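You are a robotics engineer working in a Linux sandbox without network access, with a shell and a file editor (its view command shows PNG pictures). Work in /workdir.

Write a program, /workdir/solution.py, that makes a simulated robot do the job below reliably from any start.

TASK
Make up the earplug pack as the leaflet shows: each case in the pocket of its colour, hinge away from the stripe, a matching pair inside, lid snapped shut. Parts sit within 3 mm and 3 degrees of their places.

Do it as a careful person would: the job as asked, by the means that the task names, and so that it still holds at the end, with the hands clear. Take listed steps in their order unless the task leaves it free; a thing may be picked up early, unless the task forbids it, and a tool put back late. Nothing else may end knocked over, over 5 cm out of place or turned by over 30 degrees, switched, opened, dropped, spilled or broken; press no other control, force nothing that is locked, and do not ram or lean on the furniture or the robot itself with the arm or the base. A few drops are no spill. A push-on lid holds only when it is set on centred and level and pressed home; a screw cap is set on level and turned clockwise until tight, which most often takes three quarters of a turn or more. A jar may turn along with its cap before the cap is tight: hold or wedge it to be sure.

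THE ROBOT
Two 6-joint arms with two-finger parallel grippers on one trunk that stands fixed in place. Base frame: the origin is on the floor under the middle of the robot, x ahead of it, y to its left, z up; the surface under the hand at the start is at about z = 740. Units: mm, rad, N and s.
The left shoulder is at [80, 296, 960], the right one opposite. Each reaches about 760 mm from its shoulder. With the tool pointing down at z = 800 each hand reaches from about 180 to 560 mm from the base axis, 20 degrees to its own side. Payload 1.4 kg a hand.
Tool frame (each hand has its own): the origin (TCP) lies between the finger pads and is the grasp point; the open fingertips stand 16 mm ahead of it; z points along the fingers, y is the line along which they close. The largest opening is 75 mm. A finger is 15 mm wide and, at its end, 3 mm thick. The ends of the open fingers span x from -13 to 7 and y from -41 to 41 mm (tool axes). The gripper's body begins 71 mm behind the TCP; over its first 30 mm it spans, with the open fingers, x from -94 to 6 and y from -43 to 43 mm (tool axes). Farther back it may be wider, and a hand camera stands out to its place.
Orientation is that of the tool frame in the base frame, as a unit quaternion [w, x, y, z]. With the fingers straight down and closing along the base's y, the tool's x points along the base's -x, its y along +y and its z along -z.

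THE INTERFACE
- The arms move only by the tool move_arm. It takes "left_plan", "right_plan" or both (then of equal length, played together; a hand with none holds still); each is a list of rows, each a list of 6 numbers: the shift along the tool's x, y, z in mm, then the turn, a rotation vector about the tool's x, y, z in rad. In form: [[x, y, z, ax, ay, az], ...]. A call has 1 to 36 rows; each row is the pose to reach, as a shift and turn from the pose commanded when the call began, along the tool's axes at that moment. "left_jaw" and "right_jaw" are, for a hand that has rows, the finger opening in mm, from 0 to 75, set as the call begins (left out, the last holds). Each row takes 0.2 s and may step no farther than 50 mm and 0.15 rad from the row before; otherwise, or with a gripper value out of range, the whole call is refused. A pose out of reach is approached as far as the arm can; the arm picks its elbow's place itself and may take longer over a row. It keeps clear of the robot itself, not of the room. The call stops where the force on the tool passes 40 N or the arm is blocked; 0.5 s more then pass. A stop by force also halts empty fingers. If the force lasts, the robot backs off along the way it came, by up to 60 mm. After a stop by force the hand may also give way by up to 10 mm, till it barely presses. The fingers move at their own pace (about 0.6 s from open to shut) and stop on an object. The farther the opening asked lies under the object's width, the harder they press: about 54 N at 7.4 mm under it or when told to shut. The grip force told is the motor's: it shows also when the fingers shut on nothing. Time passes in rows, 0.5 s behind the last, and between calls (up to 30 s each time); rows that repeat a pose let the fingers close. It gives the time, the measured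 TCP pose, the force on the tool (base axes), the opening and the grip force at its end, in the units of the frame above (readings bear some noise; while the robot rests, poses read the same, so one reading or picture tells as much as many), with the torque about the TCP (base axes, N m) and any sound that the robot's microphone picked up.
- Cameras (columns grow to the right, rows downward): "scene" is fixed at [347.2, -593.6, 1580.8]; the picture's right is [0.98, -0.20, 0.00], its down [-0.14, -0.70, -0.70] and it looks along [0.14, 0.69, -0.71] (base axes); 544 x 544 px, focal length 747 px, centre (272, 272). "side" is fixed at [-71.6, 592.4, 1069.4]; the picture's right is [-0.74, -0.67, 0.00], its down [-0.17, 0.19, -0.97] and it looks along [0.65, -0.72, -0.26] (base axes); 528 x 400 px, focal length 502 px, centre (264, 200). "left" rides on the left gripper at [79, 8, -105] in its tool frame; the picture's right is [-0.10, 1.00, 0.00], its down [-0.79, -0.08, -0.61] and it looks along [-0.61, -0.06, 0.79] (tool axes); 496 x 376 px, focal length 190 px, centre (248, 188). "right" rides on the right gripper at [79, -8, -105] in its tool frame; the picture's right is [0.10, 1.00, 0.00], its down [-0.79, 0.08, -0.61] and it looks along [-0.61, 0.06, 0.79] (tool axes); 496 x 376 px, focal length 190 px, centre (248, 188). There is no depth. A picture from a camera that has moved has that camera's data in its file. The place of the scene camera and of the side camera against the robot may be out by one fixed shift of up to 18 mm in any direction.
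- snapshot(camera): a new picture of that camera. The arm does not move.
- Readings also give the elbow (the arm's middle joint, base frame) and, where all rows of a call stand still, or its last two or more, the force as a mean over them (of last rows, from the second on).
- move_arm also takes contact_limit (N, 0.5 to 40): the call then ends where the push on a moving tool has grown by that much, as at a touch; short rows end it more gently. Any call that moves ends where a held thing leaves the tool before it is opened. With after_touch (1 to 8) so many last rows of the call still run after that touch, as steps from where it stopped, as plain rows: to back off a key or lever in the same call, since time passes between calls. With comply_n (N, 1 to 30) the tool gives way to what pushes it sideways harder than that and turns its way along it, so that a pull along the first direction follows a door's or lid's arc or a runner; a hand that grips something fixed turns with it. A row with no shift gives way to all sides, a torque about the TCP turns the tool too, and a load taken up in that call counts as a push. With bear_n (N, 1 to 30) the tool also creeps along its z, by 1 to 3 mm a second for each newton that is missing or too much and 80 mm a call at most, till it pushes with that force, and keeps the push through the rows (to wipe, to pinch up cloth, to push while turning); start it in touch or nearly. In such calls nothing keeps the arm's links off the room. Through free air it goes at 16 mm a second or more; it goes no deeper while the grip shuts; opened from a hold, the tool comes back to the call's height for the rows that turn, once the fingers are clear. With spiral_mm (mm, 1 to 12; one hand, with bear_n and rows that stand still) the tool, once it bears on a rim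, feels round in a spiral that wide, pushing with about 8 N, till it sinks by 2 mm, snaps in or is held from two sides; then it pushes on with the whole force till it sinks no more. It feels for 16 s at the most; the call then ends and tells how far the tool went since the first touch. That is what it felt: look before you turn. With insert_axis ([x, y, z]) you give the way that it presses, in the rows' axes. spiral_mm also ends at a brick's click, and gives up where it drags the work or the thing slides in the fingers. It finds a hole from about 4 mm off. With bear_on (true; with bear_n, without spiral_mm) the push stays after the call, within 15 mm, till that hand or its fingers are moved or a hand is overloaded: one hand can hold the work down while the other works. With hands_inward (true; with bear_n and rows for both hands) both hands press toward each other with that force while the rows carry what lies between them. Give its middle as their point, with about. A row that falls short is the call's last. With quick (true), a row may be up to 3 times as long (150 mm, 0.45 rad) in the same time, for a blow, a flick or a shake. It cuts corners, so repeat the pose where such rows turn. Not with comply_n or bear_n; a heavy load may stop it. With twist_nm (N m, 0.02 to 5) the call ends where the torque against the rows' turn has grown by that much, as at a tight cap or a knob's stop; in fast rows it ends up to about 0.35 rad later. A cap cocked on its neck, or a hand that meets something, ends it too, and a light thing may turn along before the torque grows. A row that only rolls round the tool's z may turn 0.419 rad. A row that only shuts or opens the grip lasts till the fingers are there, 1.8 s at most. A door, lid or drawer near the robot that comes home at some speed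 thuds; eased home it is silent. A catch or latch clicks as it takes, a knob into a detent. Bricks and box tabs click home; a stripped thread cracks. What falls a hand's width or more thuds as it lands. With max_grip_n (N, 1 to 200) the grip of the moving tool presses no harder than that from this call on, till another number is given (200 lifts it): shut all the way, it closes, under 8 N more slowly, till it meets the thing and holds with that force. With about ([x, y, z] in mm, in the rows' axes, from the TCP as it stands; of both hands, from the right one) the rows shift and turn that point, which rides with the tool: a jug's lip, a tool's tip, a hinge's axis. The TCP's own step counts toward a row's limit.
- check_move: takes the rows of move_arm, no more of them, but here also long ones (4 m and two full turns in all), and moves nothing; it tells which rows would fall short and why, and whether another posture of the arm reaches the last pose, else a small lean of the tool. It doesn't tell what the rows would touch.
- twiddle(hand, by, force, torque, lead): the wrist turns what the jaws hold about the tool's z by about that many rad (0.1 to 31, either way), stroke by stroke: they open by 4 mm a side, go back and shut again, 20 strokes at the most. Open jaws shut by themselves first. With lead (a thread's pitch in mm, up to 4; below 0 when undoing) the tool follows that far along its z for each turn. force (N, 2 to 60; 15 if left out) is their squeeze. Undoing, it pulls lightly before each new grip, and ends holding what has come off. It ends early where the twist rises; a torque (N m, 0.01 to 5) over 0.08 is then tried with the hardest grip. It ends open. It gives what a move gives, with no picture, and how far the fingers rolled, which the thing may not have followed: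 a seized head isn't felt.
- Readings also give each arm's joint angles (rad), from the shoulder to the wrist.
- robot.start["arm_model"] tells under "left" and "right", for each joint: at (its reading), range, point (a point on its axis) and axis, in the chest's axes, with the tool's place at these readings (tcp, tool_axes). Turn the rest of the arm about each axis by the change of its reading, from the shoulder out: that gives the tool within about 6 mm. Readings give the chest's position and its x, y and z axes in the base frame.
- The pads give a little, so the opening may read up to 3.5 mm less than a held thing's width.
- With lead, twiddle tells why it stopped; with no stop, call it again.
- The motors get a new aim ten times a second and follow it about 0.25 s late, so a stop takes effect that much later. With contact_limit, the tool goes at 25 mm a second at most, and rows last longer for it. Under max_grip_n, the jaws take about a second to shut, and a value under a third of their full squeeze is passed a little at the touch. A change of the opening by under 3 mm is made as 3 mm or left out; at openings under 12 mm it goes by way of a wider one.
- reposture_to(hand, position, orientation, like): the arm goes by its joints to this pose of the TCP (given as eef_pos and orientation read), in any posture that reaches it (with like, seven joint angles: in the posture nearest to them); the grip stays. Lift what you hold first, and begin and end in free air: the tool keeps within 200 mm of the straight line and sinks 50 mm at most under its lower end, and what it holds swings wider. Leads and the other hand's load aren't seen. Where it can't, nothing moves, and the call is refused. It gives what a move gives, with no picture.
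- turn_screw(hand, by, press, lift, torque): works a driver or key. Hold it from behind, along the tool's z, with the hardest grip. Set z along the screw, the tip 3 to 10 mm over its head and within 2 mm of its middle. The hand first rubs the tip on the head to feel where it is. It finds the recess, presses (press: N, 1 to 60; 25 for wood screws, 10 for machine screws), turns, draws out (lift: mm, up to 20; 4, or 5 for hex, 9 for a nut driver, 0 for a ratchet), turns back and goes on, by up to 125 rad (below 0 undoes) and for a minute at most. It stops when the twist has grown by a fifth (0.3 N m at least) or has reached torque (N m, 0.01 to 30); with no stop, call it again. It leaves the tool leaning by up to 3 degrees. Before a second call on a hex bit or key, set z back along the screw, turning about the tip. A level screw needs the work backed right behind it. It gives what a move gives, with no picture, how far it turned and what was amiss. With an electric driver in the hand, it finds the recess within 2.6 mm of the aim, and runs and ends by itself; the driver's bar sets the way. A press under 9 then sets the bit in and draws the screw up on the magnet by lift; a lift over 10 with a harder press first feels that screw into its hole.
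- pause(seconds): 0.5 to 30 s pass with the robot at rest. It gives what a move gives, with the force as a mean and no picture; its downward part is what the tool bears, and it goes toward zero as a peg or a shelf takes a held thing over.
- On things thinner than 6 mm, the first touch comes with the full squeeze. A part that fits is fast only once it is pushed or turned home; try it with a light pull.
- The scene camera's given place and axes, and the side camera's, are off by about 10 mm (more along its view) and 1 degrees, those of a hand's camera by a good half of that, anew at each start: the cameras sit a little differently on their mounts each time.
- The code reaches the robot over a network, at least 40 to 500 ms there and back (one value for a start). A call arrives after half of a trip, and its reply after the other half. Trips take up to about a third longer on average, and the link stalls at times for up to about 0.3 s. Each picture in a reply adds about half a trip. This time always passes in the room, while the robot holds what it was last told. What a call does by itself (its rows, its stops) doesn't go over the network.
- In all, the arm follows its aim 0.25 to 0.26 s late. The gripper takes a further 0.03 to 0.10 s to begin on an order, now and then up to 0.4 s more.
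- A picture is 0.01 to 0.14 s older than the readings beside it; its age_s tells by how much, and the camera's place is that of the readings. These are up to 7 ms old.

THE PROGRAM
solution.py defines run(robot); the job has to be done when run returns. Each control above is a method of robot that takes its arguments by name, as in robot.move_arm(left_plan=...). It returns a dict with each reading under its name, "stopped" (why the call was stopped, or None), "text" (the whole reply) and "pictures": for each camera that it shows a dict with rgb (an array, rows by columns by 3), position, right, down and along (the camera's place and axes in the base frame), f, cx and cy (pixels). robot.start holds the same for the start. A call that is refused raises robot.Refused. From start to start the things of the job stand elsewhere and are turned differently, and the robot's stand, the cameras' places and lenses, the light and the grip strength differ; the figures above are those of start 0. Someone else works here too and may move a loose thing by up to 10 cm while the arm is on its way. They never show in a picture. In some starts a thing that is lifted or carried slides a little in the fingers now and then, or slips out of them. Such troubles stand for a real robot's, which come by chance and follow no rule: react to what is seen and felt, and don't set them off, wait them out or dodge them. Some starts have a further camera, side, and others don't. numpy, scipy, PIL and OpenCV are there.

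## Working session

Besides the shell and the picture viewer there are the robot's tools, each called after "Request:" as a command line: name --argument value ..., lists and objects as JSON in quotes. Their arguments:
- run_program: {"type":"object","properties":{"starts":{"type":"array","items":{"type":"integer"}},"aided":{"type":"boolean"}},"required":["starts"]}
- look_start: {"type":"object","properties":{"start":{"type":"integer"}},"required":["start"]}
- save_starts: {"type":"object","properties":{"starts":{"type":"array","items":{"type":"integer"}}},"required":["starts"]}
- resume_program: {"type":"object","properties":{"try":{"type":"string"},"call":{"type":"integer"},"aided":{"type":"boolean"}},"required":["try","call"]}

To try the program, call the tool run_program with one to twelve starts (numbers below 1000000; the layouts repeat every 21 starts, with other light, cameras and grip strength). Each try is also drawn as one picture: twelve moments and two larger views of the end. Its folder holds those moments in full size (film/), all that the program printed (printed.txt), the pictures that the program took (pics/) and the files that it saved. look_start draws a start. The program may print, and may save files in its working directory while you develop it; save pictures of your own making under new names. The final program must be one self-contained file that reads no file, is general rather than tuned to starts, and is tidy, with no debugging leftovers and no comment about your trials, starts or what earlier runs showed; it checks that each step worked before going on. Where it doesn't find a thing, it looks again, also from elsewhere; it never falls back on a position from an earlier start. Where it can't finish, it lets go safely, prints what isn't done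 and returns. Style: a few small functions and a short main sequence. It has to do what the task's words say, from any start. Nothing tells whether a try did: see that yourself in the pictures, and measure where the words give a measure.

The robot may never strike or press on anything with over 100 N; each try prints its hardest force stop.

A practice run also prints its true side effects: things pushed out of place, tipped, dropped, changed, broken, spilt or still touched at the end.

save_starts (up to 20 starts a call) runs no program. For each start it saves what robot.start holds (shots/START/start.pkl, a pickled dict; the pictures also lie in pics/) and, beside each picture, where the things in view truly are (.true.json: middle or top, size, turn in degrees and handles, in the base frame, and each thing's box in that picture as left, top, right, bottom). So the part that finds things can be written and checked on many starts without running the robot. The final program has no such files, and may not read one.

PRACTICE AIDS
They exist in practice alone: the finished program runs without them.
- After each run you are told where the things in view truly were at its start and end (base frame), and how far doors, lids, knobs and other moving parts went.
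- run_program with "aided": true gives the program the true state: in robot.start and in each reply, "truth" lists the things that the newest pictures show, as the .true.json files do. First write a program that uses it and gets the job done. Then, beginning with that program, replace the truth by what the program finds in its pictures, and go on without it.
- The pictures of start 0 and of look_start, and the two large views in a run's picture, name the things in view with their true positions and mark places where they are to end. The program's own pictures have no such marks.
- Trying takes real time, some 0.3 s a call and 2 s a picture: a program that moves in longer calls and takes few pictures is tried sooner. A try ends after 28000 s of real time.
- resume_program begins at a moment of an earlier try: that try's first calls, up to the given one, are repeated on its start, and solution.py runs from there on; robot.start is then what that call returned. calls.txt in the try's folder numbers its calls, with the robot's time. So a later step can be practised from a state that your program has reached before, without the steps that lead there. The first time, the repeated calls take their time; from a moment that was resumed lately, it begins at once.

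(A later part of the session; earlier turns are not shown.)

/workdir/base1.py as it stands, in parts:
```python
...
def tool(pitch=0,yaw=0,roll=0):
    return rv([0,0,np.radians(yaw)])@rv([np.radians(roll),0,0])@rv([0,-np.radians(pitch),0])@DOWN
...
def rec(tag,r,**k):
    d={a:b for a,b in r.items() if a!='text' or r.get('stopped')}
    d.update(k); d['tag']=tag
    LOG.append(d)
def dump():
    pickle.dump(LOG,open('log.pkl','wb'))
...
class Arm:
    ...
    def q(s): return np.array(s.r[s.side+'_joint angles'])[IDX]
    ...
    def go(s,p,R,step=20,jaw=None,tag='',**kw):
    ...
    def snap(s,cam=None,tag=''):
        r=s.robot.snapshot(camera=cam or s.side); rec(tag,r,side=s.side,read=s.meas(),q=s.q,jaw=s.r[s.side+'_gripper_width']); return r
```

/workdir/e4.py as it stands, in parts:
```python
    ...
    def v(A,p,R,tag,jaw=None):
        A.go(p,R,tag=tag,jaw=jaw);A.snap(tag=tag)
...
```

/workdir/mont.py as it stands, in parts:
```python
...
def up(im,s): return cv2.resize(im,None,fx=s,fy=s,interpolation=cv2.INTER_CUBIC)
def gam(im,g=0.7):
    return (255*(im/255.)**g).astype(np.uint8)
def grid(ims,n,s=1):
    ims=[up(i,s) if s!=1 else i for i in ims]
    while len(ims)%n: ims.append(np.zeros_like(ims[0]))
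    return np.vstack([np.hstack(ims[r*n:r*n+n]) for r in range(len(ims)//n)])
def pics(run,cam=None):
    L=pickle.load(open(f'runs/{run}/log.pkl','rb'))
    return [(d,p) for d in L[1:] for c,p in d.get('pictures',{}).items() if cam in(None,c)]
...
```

View /workdir/v/a.png

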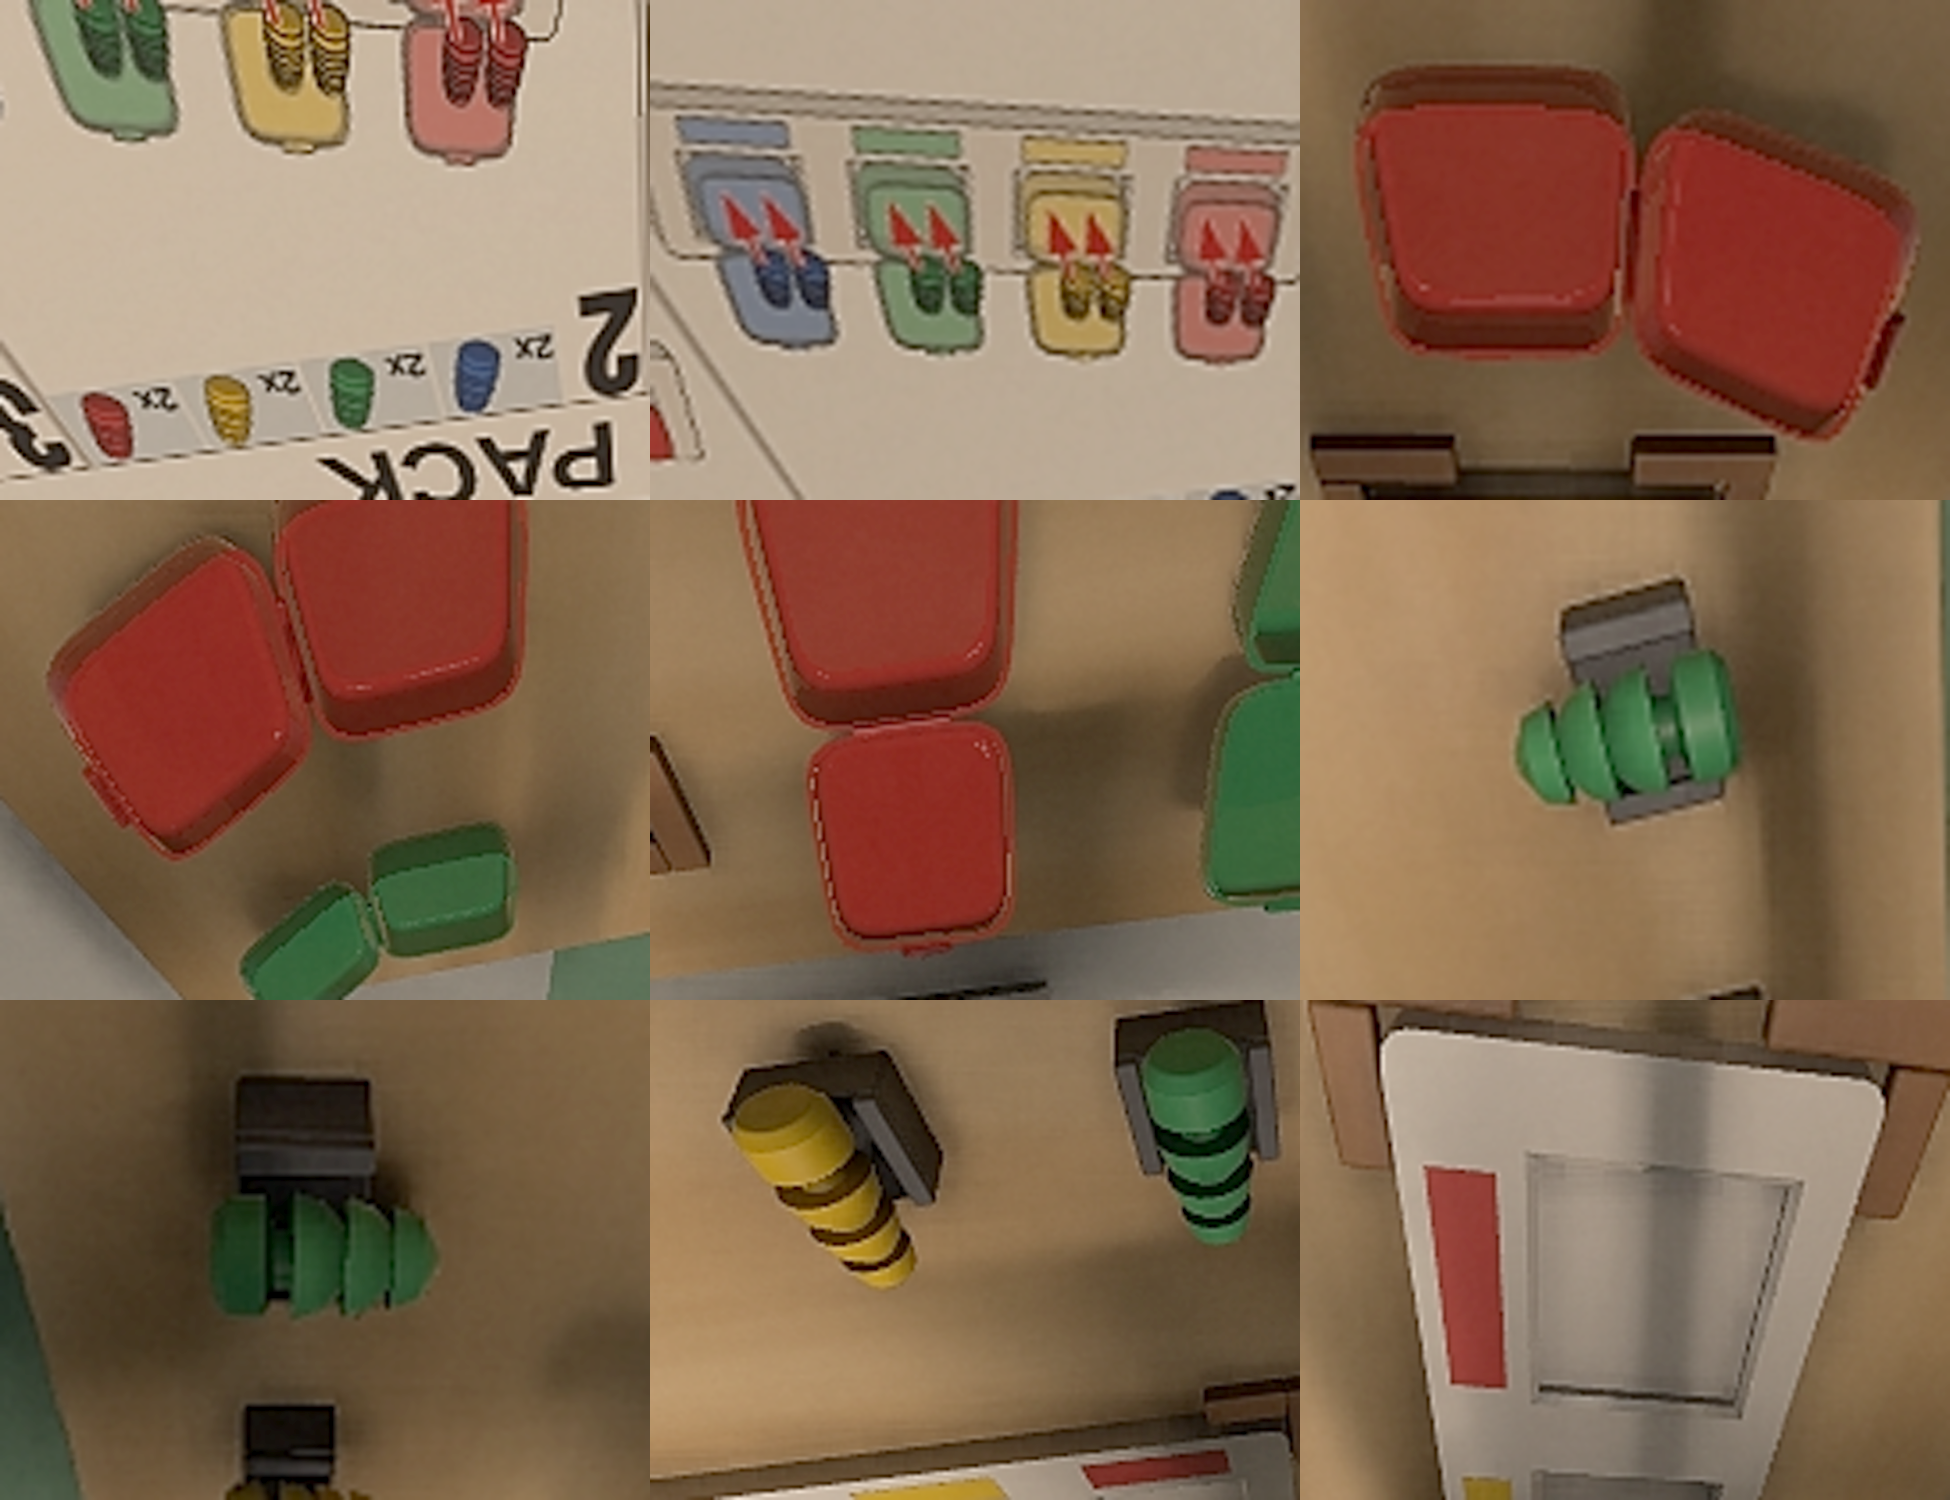

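```bash
cd /workdir; cat > e5.py <<'EOF'
def run(robot):
    rec('start',robot.start)
    L=Arm(robot,'left');c=robot.start['pictures']['side']
    p=c['position']+c['along']*215
    L.go([300,330,1000],tool(0),tag='a')
    for yaw,jaw,pit in ((35,75,0),(35,20,0),(35,0,0),(80,0,0),(125,0,0),(125,20,0),(125,50,0),(-10,30,0),(-50,30,0),(-50,0,0),(35,30,40)):
        L.go(p,tool(pit,yaw=yaw),jaw=jaw,tag='f');L.snap('side',tag=f'y{yaw}j{jaw}p{pit}');L.snap(tag=f'y{yaw}j{jaw}')
    dump()
EOF
cat base1.py e5.py > solution.py
```

```text
(no output)
```

Request:
run_program --starts '[5]'

```text
start 5: the program ran to its end; ended at 61 s after 34 calls; force stops 0; side effects: none; picture: runs/008_start5/film.png
truly, at the start (base frame, mm): tinted case middle [535.0, 195.0, 756.0], turned -90.0 degrees; silicone plug middle [438.0, -78.0, 766.0], turned -90.0 degrees; silicone plug middle [438.0, 186.0, 766.0], turned -90.0 degrees; tinted case middle [535.0, -205.0, 756.0], turned -90.0 degrees; silicone plug middle [438.0, 90.0, 766.0], turned -90.0 degrees; silicone plug middle [438.0, -174.0, 766.0], turned -90.0 degrees; tinted case middle [535.0, 265.0, 756.0], turned -90.0 degrees; silicone plug middle [438.0, 138.0, 766.0], turned -90.0 degrees; silicone plug middle [438.0, -30.0, 766.0], turned -90.0 degrees; tinted case middle [535.0, -135.0, 756.0], turned -90.0 degrees; silicone plug middle [438.0, -126.0, 766.0], turned -90.0 degrees; silicone plug middle [438.0, 234.0, 766.0], turned -90.0 degrees; earplug board middle [510.0, 30.0, 751.0], turned -90.0 degrees; blue case lid middle [571.0, -135.0, 767.0], turned to 146.3 degrees (shut 0.0, open 170.0); pack tray middle [540.0, 30.0, 755.0], turned -90.0 degrees; yellow case lid middle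 [571.0, -205.0, 767.0], turned to 146.3 degrees (shut 0.0, open 170.0)
truly, at the end (base frame, mm): tinted case middle [535.0, 195.0, 756.0], turned -90.0 degrees; silicone plug middle [438.0, -78.0, 766.0], turned -90.0 degrees; silicone plug middle [438.0, 186.0, 766.0], turned -90.0 degrees; tinted case middle [535.0, -205.0, 756.0], turned -90.0 degrees; silicone plug middle [438.0, 90.0, 766.0], turned -90.0 degrees; silicone plug middle [438.0, -174.0, 766.0], turned -90.0 degrees; tinted case middle [535.0, 265.0, 756.0], turned -90.0 degrees; silicone plug middle [438.0, 138.0, 766.0], turned -90.0 degrees; silicone plug middle [438.0, -30.0, 766.0], turned -90.0 degrees; tinted case middle [535.0, -135.0, 756.0], turned -90.0 degrees; silicone plug middle [438.0, -126.0, 766.0], turned -90.0 degrees; silicone plug middle [438.0, 234.0, 766.0], turned -90.0 degrees; earplug board middle [510.0, 30.0, 751.0], turned -90.0 degrees; blue case lid middle [571.0, -135.0, 767.0], turned to 146.3 degrees (shut 0.0, open 170.0); pack tray middle [540.0, 30.0, 755.0], turned -90.0 degrees; yellow case lid middle [571.0, -205.0, 767.0], turned to 146.3 degrees (shut 0.0, open 170.0)
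truly, parts that move: blue case lid turns from 0 (shut) to 170 (open) degrees: 146.3 at the start, 146.3 to 146.3 on the way, 146.3 at the end; yellow case lid turns from 0 (shut) to 170 (open) degrees: 146.3 at the start, 146.3 to 146.3 on the way, 146.3 at the end
```

```bash
cd /workdir; python3 -c "
from mont import *
ims=[]
for d,p in pics('008_start5','side'):
    X=d['read'][0]-p['position'];z=X@p['along'];u=int(p['cx']+p['f']*X@p['right']/z);v=int(p['cy']+p['f']*X@p['down']/z)
    im=gam(p['rgb'][:,:,::-1],0.55).copy();cv2.circle(im,(u,v),2,(0,0,255));cv2.putText(im,d['tag'],(5,15),0,0.5,(255,255,255));ims.append(im[:330,60:460])
cv2.imwrite('v/a.png',grid(ims,4,1.2))
"
```

```text
(no output)
```

View /workdir/v/a.png

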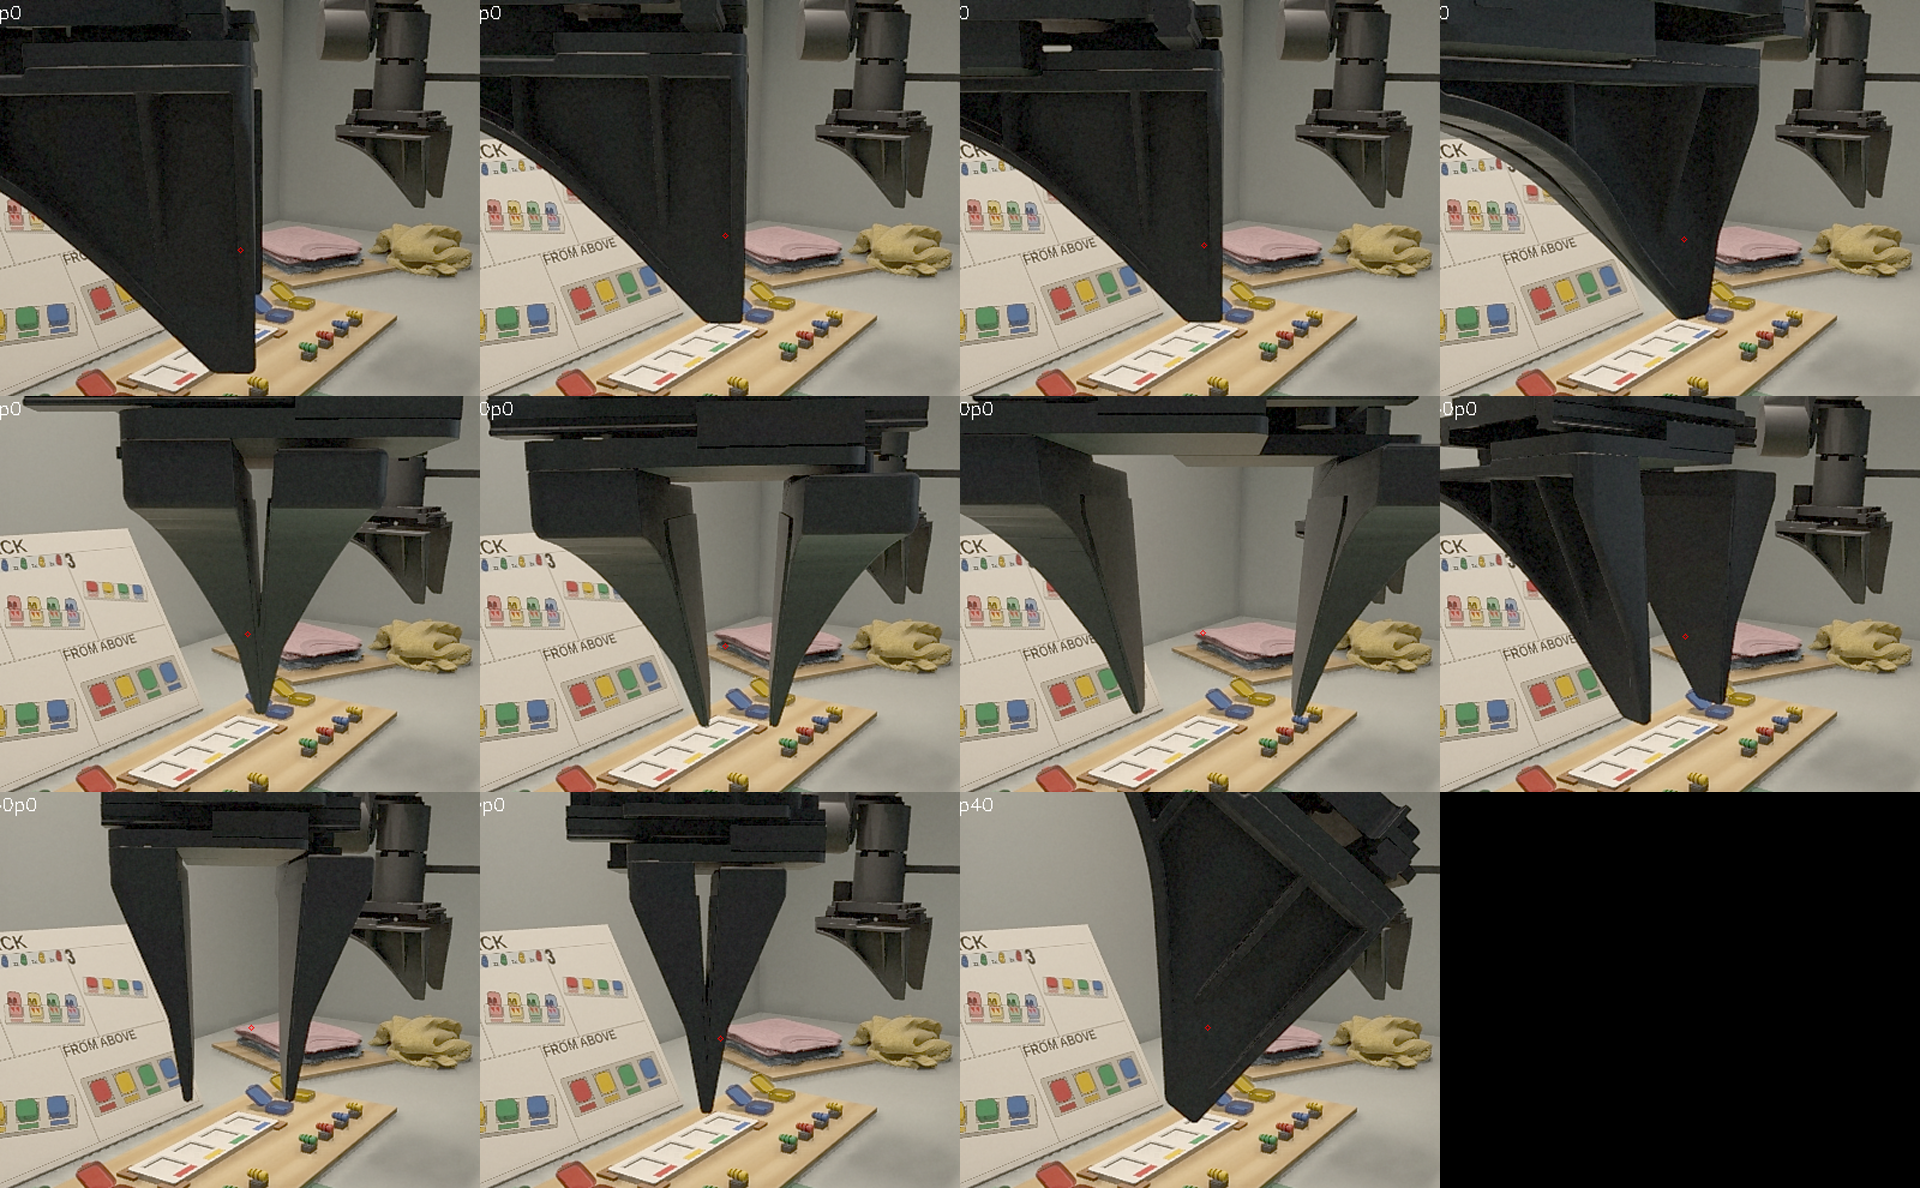

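```bash
cd /workdir
python3 -c "
from mont import *
import json
np.set_printoptions(precision=2,suppress=True,linewidth=200)
def px(p,X):
    X=np.array(X,float)-p['position'];z=X@p['along'];return p['cx']+p['f']*X@p['right']/z,p['cy']+p['f']*X@p['down']/z
ims=[]
def chroma(rgb):
    f=cv2.GaussianBlur(rgb.astype(np.float32),(0,0),0.8)+3
    return np.log(f[...,0]/f[...,1]),np.log(f[...,2]/f[...,1]),f.mean(2)
def hist(rgb,t):
    a,b,m=chroma(rgb)
    W=300;im=np.full((W,W,3),255,np.uint8)
    o=np.argsort(np.random.rand(a.size));u=((a.ravel()[o]+1.5)/3.5*W).astype(int).clip(0,W-1);v=((1.5-b.ravel()[o])/4*W).astype(int).clip(0,W-1)
    c=rgb.reshape(-1,3)[o][:,::-1];k=m.ravel()[o]>15
    for g in np.arange(-2.5,2.1,0.5):
        cv2.line(im,(int((g+1.5)/3.5*W),0),(int((g+1.5)/3.5*W),W),(200,200,200) if g else (0,0,0));cv2.line(im,(0,int((1.5-g)/4*W)),(W,int((1.5-g)/4*W)),(200,200,200) if g else (0,0,0))
    im[v[k],u[k]]=c[k];cv2.putText(im,t,(5,15),0,0.5,(0,0,0));return im
for r in ('007_start0','007_start18'):
    for d,p in pics(r):
        if d['tag'] in('t1','c3','p0','p2','r1','r3'): ims.append(hist(p['rgb'],r[4:]+d['tag']))
for i in (1,4,7,10,11,14):
    s=pickle.load(open(f'shots/{i}/start.pkl','rb'))
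    ims+=[hist(s['pictures'][c]['rgb'],f'{i}{c}') for c in('scene','left')]
cv2.imwrite('v/a.png',grid(ims,6))
ims=[]
for i in range(0,40,2):
    s=pickle.load(open(f'shots/{i}/start.pkl','rb'));ims.append(s['pictures']['left' if i%4 else 'right']['rgb'][:,:,::-1])
cv2.imwrite('v/b.png',grid(ims,5,0.75))
"
```

```text
(no output)
```

View /workdir/v/a.png

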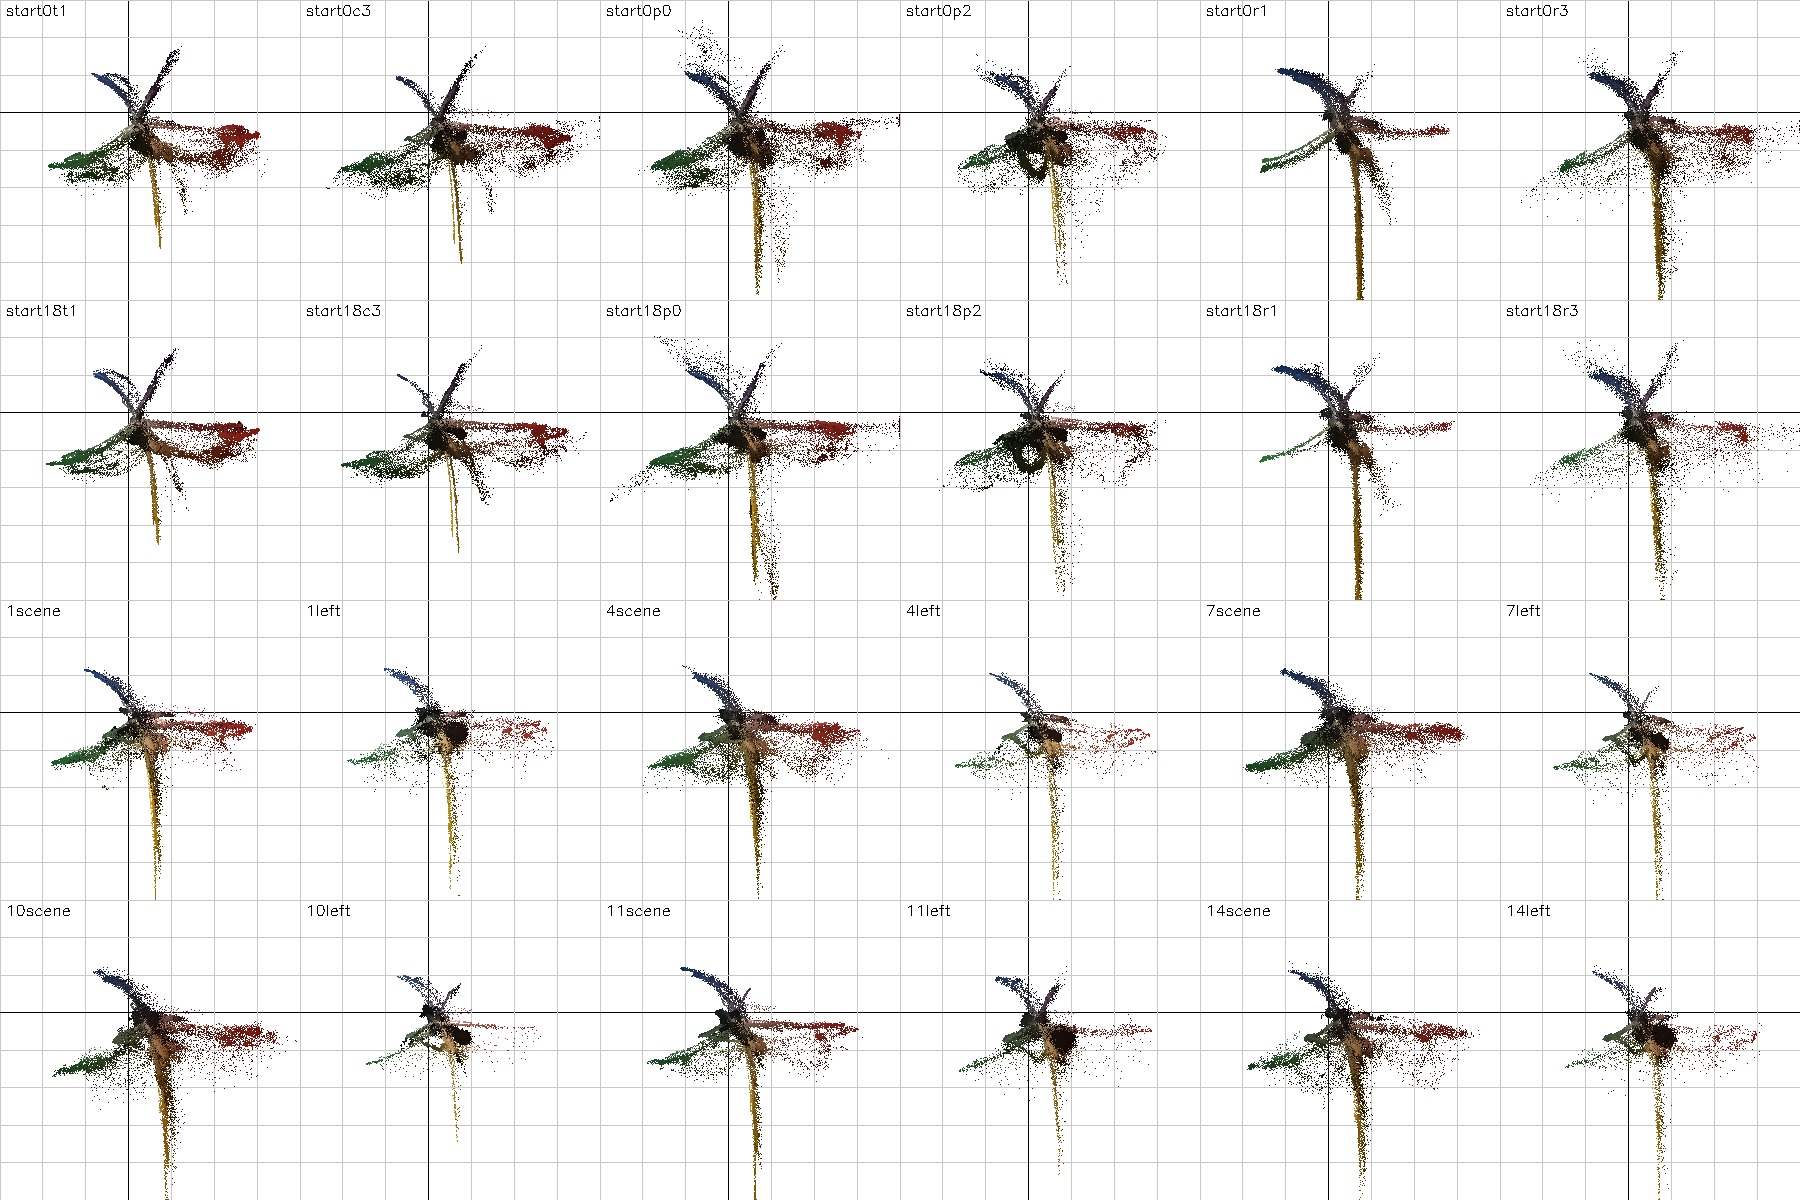

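View /workdir/v/b.png

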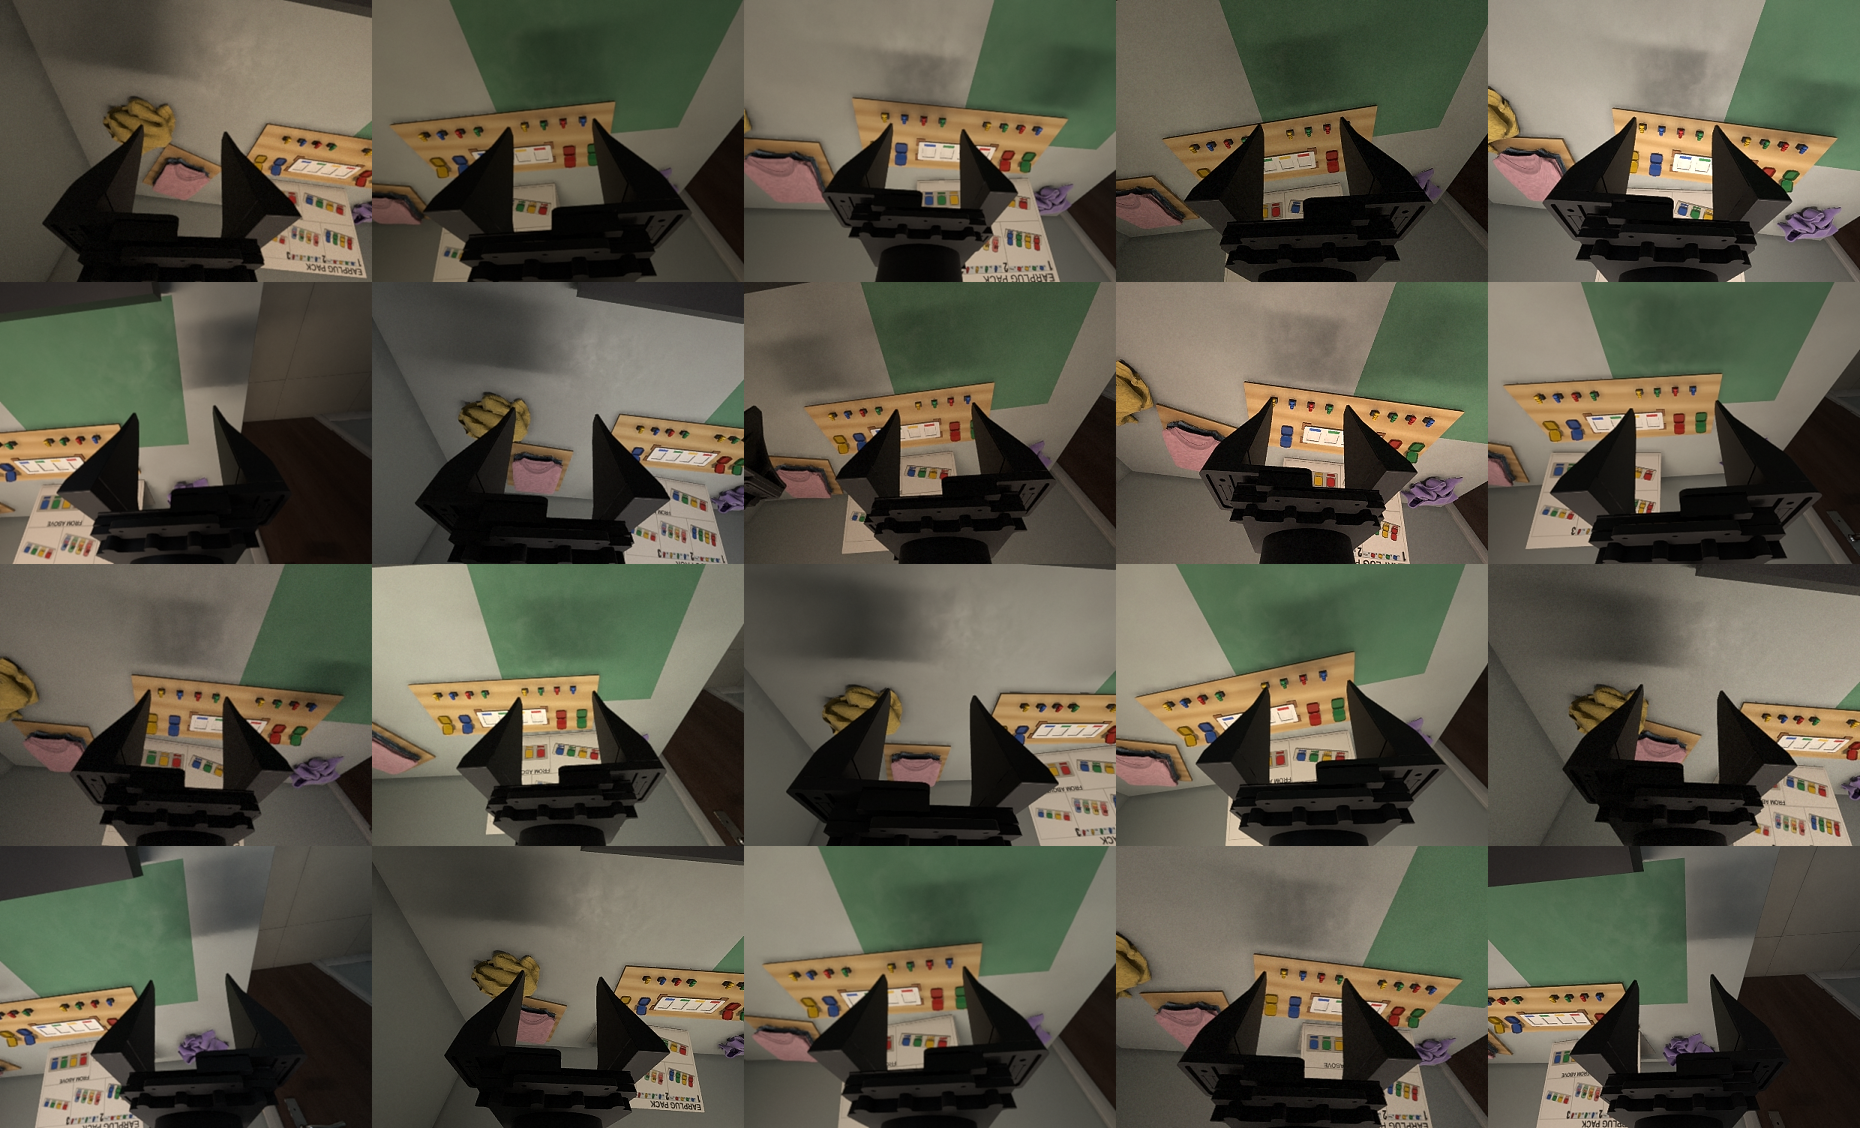

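```bash
cd /workdir; cat > p1_geom.py <<'EOF'
"""Makes up the earplug pack: cases into their pockets, a pair of plugs into each, lids shut."""
import cv2
import numpy as np
from scipy.spatial.transform import Rotation

cv2.setNumThreads(1)

# ---------------------------------------------------------------- poses (4 x 4 matrices, mm)


def turn(vector):
    return Rotation.from_rotvec(vector).as_matrix()


def turn_vector(matrix):
    return Rotation.from_matrix(matrix[:3, :3]).as_rotvec()


def pose(position=(0, 0, 0), axes=np.eye(3)):
    result = np.eye(4)
    result[:3, :3], result[:3, 3] = axes, position
    return result


def step_pose(step):
    """The pose that a shift and a rotation vector lead to."""
    return pose(step[:3], turn(step[3:6]))


def flat_pose(x, y, z, yaw=0.0):
    return pose((x, y, z), turn([0, 0, yaw]))


def inverse(frame):
    return pose(-frame[:3, :3].T @ frame[:3, 3], frame[:3, :3].T)


def apply(frame, points):
    return np.asarray(points, float) @ frame[:3, :3].T + frame[:3, 3]


def shifted(frame, shift):
    return pose(frame[:3, 3] + shift, frame[:3, :3])


def yaw_of(frame):
    """The heading of a frame, judged by its y axis."""
    return np.arctan2(-frame[0, 1], frame[1, 1])


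def hand_axes(lean, yaw=0.0, roll=0.0):
    """Fingers down and closing along y, leant outward, rolled about x and turned about z."""
    return turn([0, 0, yaw]) @ turn([roll, 0, 0]) @ turn([0, -lean, 0]) @ np.diag([-1.0, 1, -1])

EOF
cat > p3_view.py <<'EOF'

# ---------------------------------------------------------------- pictures and outline fitting

COLOURS = ("red", "yellow", "green", "blue")


def ramp(value, low, high):
    return np.clip((value - low) / (high - low), 0, 1)


class View:
    """A picture, its camera's pose, and how much each pixel looks like each material."""

    def __init__(self, picture):
        self.rgb = picture["rgb"].astype(np.float32)
        self.focal = picture["f"]
        self.centre = np.array([picture["cx"], picture["cy"]]) - 0.5
        axes = np.column_stack([picture[name] for name in ("right", "down", "along")])
        self.camera = pose(picture["position"], Rotation.from_matrix(axes).as_matrix())
        self.hidden = np.zeros(self.rgb.shape[:2], np.uint8)
        soft = cv2.GaussianBlur(self.rgb, (0, 0), 0.7) + 3
        warm, cold = np.log(soft[..., 0] / soft[..., 1]), np.log(soft[..., 2] / soft[..., 1])
        light = soft.max(axis=2)
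        lit = ramp(light, 10, 18)
        self.looks = {
            "red": ramp(warm, 0.6, 0.9) * ramp(cold, -1.3, -1.0) * lit,
            "yellow": ramp(cold, -0.8, -1.15) * ramp(warm, -0.1, 0.1) * ramp(warm, 0.85, 0.65) * lit,
            "green": ramp(warm, -0.1, -0.45) * ramp(cold, 0.0, -0.2) * lit,
            "blue": ramp(cold, -0.05, 0.25) * ramp(warm, 0.1, -0.1) * lit,
            "wood": ramp(warm - cold, 0.42, 0.6) * ramp(warm, 0.0, 0.12) * ramp(warm, 0.7, 0.55)
            * ramp(cold, -1.1, -0.85) * ramp(light, 20, 45),
            "white": ramp(np.hypot(warm - 0.1, cold + 0.15), 0.36, 0.22) * ramp(light, 35, 80),
            "dark": ramp(light, 85, 50),
        }
        self.looks["paint"] = np.max([self.looks[colour] for colour in COLOURS], axis=0)

    def project(self, points):
        """Pixels of points given in the camera's frame."""
        return self.centre + self.focal * points[..., :2] / np.maximum(points[..., 2:], 5.0)

    def pixels(self, points):
        return self.project(apply(inverse(self.camera), points))

    def on_plane(self, pixels, height):
        """Where the rays of these pixels meet a level plane."""
        rays = np.insert((np.asarray(pixels) - self.centre) / self.focal, 2, 1.0, axis=-1)
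        rays = rays @ self.camera[:3, :3].T
        return self.camera[:3, 3] + rays * (height - self.camera[2, 3]) / np.minimum(rays[..., 2:], -1e-3)

    def shows(self, pixels):
        return sample(1 - self.hidden, pixels, cv2.INTER_NEAREST) > 0

    def cover(self, mask, points, margin):
        """Marks the outline of a convex body (camera frame) in a mask."""
        hull = np.round(cv2.convexHull(self.project(points).astype(np.float32))).astype(np.int32)
        cv2.fillConvexPoly(mask, hull, 1)
        if margin:
            cv2.polylines(mask, [hull], True, 1, 2 * margin)


def sample(image, pixels, how=cv2.INTER_LINEAR):
    spots = np.asarray(pixels, np.float32)
    values = cv2.remap(image, spots.reshape(len(spots), -1, 2), None, how)
    return values.reshape(spots.shape[:-1] + image.shape[2:])


def edge_points(view, corners, edges, spacing=3.0):
    """Spreads points over edges (pairs of corner numbers, the inside on their right in the picture).

    Gives each point's edge and its share of the way along it."""
    first, last = corners[edges[:, 0]], corners[edges[:, 1]]
    counts = np.ceil(np.linalg.norm(view.project(last) - view.project(first), axis=1) / spacing)
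    counts = np.clip(counts, 1, 40).astype(int)
    which = np.repeat(np.arange(len(edges)), counts)
    rank = np.arange(len(which)) - np.repeat(np.cumsum(counts) - counts, counts)
    ahead = np.minimum(first[which, 2], last[which, 2]) > 15
    return which[ahead], ((rank + 0.5) / counts[which])[ahead]


def find_edges(view, pixels, normals, inside, reach):
    """Seeks, along each normal, the edge at which the given material ends: its offset and trust."""
    steps = np.arange(-2 * reach - 6, 2 * reach + 7) / 2
    spots = pixels[:, None] + steps[:, None] * normals[:, None]
    along = 0.8 * normals[:, None, ::-1] * [1, -1]
    colour = sum(sample(view.rgb, spots + k * along) for k in (-1, 0, 1)) / 3
    look = np.zeros(spots.shape[:2])
    for name in set(inside):
        look[inside == name] = sample(view.looks[name], spots[inside == name])
    count = len(steps) - 12

    def at(values, *shifts):
        return sum(values[:, 6 + k:6 + k + count] for k in shifts) / len(shifts)

    within, beyond = at(colour, -3, -4), at(colour, 3, 4)
    change = at(colour, 1, 2) - at(colour, -1, -2)
    strength = np.linalg.norm(change / (within + beyond + 24), axis=2)
    darker = ramp(within.sum(axis=2) / (beyond.sum(axis=2) + 1), 1.3, 1.9) * np.isin(inside, ("wood", "white"))[:, None]
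    ends = np.maximum(at(look, -3, -4, -5) - at(look, 3, 4, 5), at(look, -3, -4, -5) * darker)
    seen = view.shows(spots)
    score = ends * np.sqrt(ramp(strength, 0.03, 0.5)) * (at(seen * 1.0, -4, 0, 4) == 1)
    best = np.argmax(score * (1 - 0.4 * (steps[6:-6] / reach) ** 2), axis=1)
    rows = np.arange(len(pixels))[:, None]
    near = colour[rows, best[:, None] + np.arange(2, 11)]
    span = near[:, -2:].mean(axis=1) - near[:, :2].mean(axis=1)
    slope = np.maximum(np.einsum("nkc,nc->nk", np.diff(near, axis=1), span), 0) ** 2 + 1e-9
    fine = slope @ (np.arange(8) - 3.5) / slope.sum(axis=1) / 2
    return steps[6:-6][best] + fine, ramp(score[rows[:, 0], best], 0.12, 0.5)


class Outline:
    """Points on the edges that a model shows in a view."""

    def __init__(self, view, corners, edges, inside, keep=None):
        which, share = edge_points(view, corners, edges)
        self.view, self.edges, self.share, self.inside = view, edges[which], share[:, None], inside[which]
        self.pixels = self.place(corners)
        ends = view.project(corners[self.edges])
        way = ends[:, 1] - ends[:, 0]
        self.normals = way[:, ::-1] * [1, -1] / (np.linalg.norm(way, axis=1, keepdims=True) + 1e-9)
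        if len(which):
            good = view.shows(self.pixels) & (keep(self.pixels, which) if keep else True)
            for name in ("edges", "share", "inside", "pixels", "normals"):
                setattr(self, name, getattr(self, name)[good])

    def place(self, corners):
        return self.view.project(corners[self.edges[:, 0]] * (1 - self.share) + corners[self.edges[:, 1]] * self.share)

    def best_shift(self, reach):
        """The shift in the picture that best brings the outline onto its materials' borders."""
        steps = np.arange(-reach, reach + 1, 2.0)
        shifts = np.stack(np.meshgrid(steps, steps), axis=-1).reshape(-1, 2)
        score = np.zeros(len(shifts))
        for name in set(self.inside):
            chosen = np.flatnonzero(self.inside == name)[::2]
            spots, out = self.pixels[chosen] + shifts[:, None], 2.5 * self.normals[chosen]
            look = self.view.looks[name]
            gain = (sample(look, spots - out) - sample(look, spots + out)) * self.view.shows(spots + out)
            score += gain.sum(axis=1) * (2 if name == "paint" else 1)
        return shifts[np.argmax(score * (1 - 0.1 * (shifts ** 2).sum(axis=1) / reach ** 2))]


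def fit(models, spread, reaches, search=0):
    """Fits numbers to the outlines seen. A model is (view, corners(numbers), outline(corners)).

    The numbers start at zero and are held there by their spread. Gives them, the share of the
    outline that was found, and their remaining covariance."""
    spread = np.asarray(spread, float)
    numbers, share, information = np.zeros(len(spread)), 0.0, np.diag(spread ** -2.0)
    for reach in ([None] if search else []) + list(reaches):
        slopes, gaps, trusts = [], [], []
        for view, corners, outline_of in models:
            outline = outline_of(corners(numbers))
            if len(outline.pixels) < 4:
                continue
            if reach is None:
                gap, trust = outline.normals @ outline.best_shift(search), np.ones(len(outline.pixels))
            else:
                gap, trust = find_edges(view, outline.pixels, outline.normals, outline.inside, reach)
            moved = [outline.place(corners(numbers + nudge)) - outline.pixels for nudge in np.diag(spread * 0.01)]
            slopes.append(np.einsum("knc,nc->nk", moved, outline.normals) / (spread * 0.01))
            gaps.append(gap), trusts.append(trust)
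        if not gaps:
            return numbers, 0.0, np.diag(spread ** 2)
        slope, gap, trust = np.vstack(slopes), np.concatenate(gaps), np.concatenate(trusts)
        change, scale = np.zeros(len(spread)), max(0.4, (reach or 20) / 4)
        for widen in (4, 2, 1, 1):
            miss = gap - slope @ change
            weight = trust / (1 + (miss / (widen * scale)) ** 2) ** 2 / (2 * scale) ** 2
            information = slope.T * weight @ slope + np.diag(spread ** -2.0)
            change = np.linalg.solve(information, slope.T * weight @ gap - numbers / spread ** 2)
        numbers = numbers + change
        share = float(np.mean((trust > 0.3) & (np.abs(gap - slope @ change) < 1.0)))
    return numbers, share, np.linalg.inv(information)


def hull_edges(view, corners, numbers):
    hull = numbers[cv2.convexHull(view.project(corners[numbers]).astype(np.float32), returnPoints=False)[:, 0]]
    return np.column_stack([hull, np.roll(hull, -1)])


def body_outline(view, corners, parts, material):
    """The outline of a body made of convex parts (each a list of corner numbers)."""
    hulls = [hull_edges(view, corners, part) for part in parts]
    owner = np.concatenate([np.full(len(hull), k) for k, hull in enumerate(hulls)])

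    def outermost(pixels, which):
        good = np.ones(len(pixels), bool)
        for k, part in enumerate(parts if len(parts) > 1 else []):
            mask = np.zeros_like(view.hidden)
            view.cover(mask, corners[part], 2)
            good &= (owner[which] == k) | (sample(mask, pixels, cv2.INTER_NEAREST) == 0)
        return good

    return Outline(view, corners, np.vstack(hulls), np.full(len(owner), material), outermost)

EOF
cat > dev.py <<'EOF'
import pickle,json,glob,time,os,sys
exec(open('/workdir/p1_geom.py').read());exec(open('/workdir/p3_view.py').read())
from mont import up,gam,grid,scatter
np.set_printoptions(precision=2,suppress=True,linewidth=200)
def qm(q): return Rotation.from_quat([q[1],q[2],q[3],q[0]]).as_matrix()
def handpics(run):
    L=pickle.load(open(f'runs/{run}/log.pkl','rb'))
    return [dict(tag=d['tag'],side=c,pic=p,read=pose(*d['read']),jaw=d['jaw'],q=d['q'],run=run) for d in L[1:] for c,p in d.get('pictures',{}).items() if c in('left','right') and 'read' in d]
def startpics(i):
    s=pickle.load(open(f'shots/{i}/start.pkl','rb'))
    return [dict(tag='s',side=c,pic=s['pictures'][c],read=pose(s[c+'_eef_pos'],qm(s[c+'_orientation'])),jaw=s[c+'_gripper_width'],run=i) for c in('left','right')]
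def boardy(i):
    ys=[t['centre'][1] for f in glob.glob(f'shots/{i%21}/pics/*.true.json') for t in json.load(open(f))['things'] if t['name']=='tinted case']
    return (min(ys)+max(ys))/2
def draw(view,outs,s=2,g=0.7,meas=3):
    im=gam(up(view.rgb[:,:,::-1].astype(np.uint8),s),g).copy()
    for o in outs:
        if len(o.pixels)==0: continue
        gap,tr=find_edges(view,o.pixels,o.normals,o.inside,meas)
        for p,n,d,t in zip(o.pixels,o.normals,gap,tr):
            c=(0,255,0) if t>0.3 and abs(d)<1 else (0,0,255) if t>0.3 else (255,0,255)
            a=((p+0.5)*s-0.5)
            if s>=4: cv2.circle(im,tuple(np.round(a).astype(int).tolist()),1,c,-1)
            else: im[int(np.clip(round(a[1]),0,im.shape[0]-1)),int(np.clip(round(a[0]),0,im.shape[1]-1))]=c
    return im
def ortho(view,xr,yr,z,s):
    X,Y=np.meshgrid(np.arange(xr[1],xr[0],-1/s),np.arange(yr[1],yr[0],-1/s),indexing='ij')
    return sample(view.rgb,view.pixels(np.stack([X,Y,0*X+z],-1)),cv2.INTER_CUBIC).clip(0,255)
EOF
cat > t1.py <<'EOF'
from dev import *
def rect(x0,x1,y0,y1,z,n=(1,1)):
    c=np.array([[x0,y0,z],[x0,y1,z],[x1,y1,z],[x1,y0,z]],float)
    return np.vstack([np.linspace(c[i],c[(i+1)%4],n[i%2],endpoint=False) for i in range(4)])
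def loops(L):
    C=np.vstack([l for l,_ in L]);E=[];I=[];k=0
    for l,m in L:
        i=np.arange(len(l));E.append(np.c_[k+i,k+np.roll(i,-1)]);I+=[m]*len(l);k+=len(l)
    return C,np.vstack(E),np.array(I)
C,E,I=loops([(rect(-110,110,-280,280,0,(14,6)),'wood'),(rect(-3,63,-114,114,8,(6,2)),'white')]+[(rect(0,9,y-15,y+15,8),'paint') for y in(-81,-27,27,81)])
ims=[];O=[]
for h in handpics('007_start0')[:12]:
    t=time.time()
    v=View(h['pic']);v.camera=shifted(v.camera,[-510,-80,-751]);v.hidden[215:]=1
    cor=lambda x:apply(inverse(v.camera@step_pose(x)),C)
    x,sh,cov=fit([(v,cor,lambda c:Outline(v,c,E,I))],[10,10,10,.06,.06,.06],[10,6,3,2],search=30)
    print(h['tag'],x[:3],np.degrees(x[3:]),sh,time.time()-t)
    ims.append(draw(v,[Outline(v,cor(x),E,I)],s=1.3)[:330])
    v.camera=v.camera@step_pose(x)
    if h['tag'] in('t1','t2','t4'): O.append(gam(ortho(v,(-20,80),(-130,130),8,7)[:,:,::-1].astype(np.uint8)))
cv2.imwrite('v/a.png',grid(ims,3));cv2.imwrite('v/b.png',np.vstack(O[:2]))
EOF
python3 t1.py
```

```text
t0 [-3.05  0.99  4.37] [2.17 2.27 2.08] 0.8007889546351085 0.08125853538513184
t1 [-1.56 -1.74  5.92] [1.91 1.89 2.3 ] 0.6306156405990017 0.08149099349975586
t2 [-2.07 -4.91  5.68] [1.72 1.72 2.33] 0.6725806451612903 0.08354544639587402
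t3 [-3.87 -2.7   2.61] [2.4  1.41 2.05] 0.8996655518394648 0.062154293060302734
t4 [-1.29 -4.33  5.45] [1.72 1.7  2.9 ] 0.6523605150214592 0.07275271415710449
c0 [-2.78 -1.35  1.73] [2.51 0.3  0.99] 0.842443729903537 0.05562734603881836
c1 [-7.27  0.76  4.11] [2.53 1.69 1.71] 0.7892271662763466 0.061501502990722656
c2 [-3.52  1.46  2.31] [2.33 1.   0.97] 0.7666666666666667 0.055609941482543945
c3 [-3.88  0.3   4.76] [2.84 1.52 1.53] 0.7764705882352941 0.06690645217895508
p0 [-0.7   3.56  2.1 ] [3.73 0.78 1.7 ] 0.5321888412017167 0.06705427169799805
p1 [-5.62  3.26  4.68] [2.74 1.84 1.87] 0.7648648648648648 0.07278656959533691
p2 [-3.59  1.94  5.26] [2.77 1.8  1.75] 0.8061855670103093 0.06852316856384277
```

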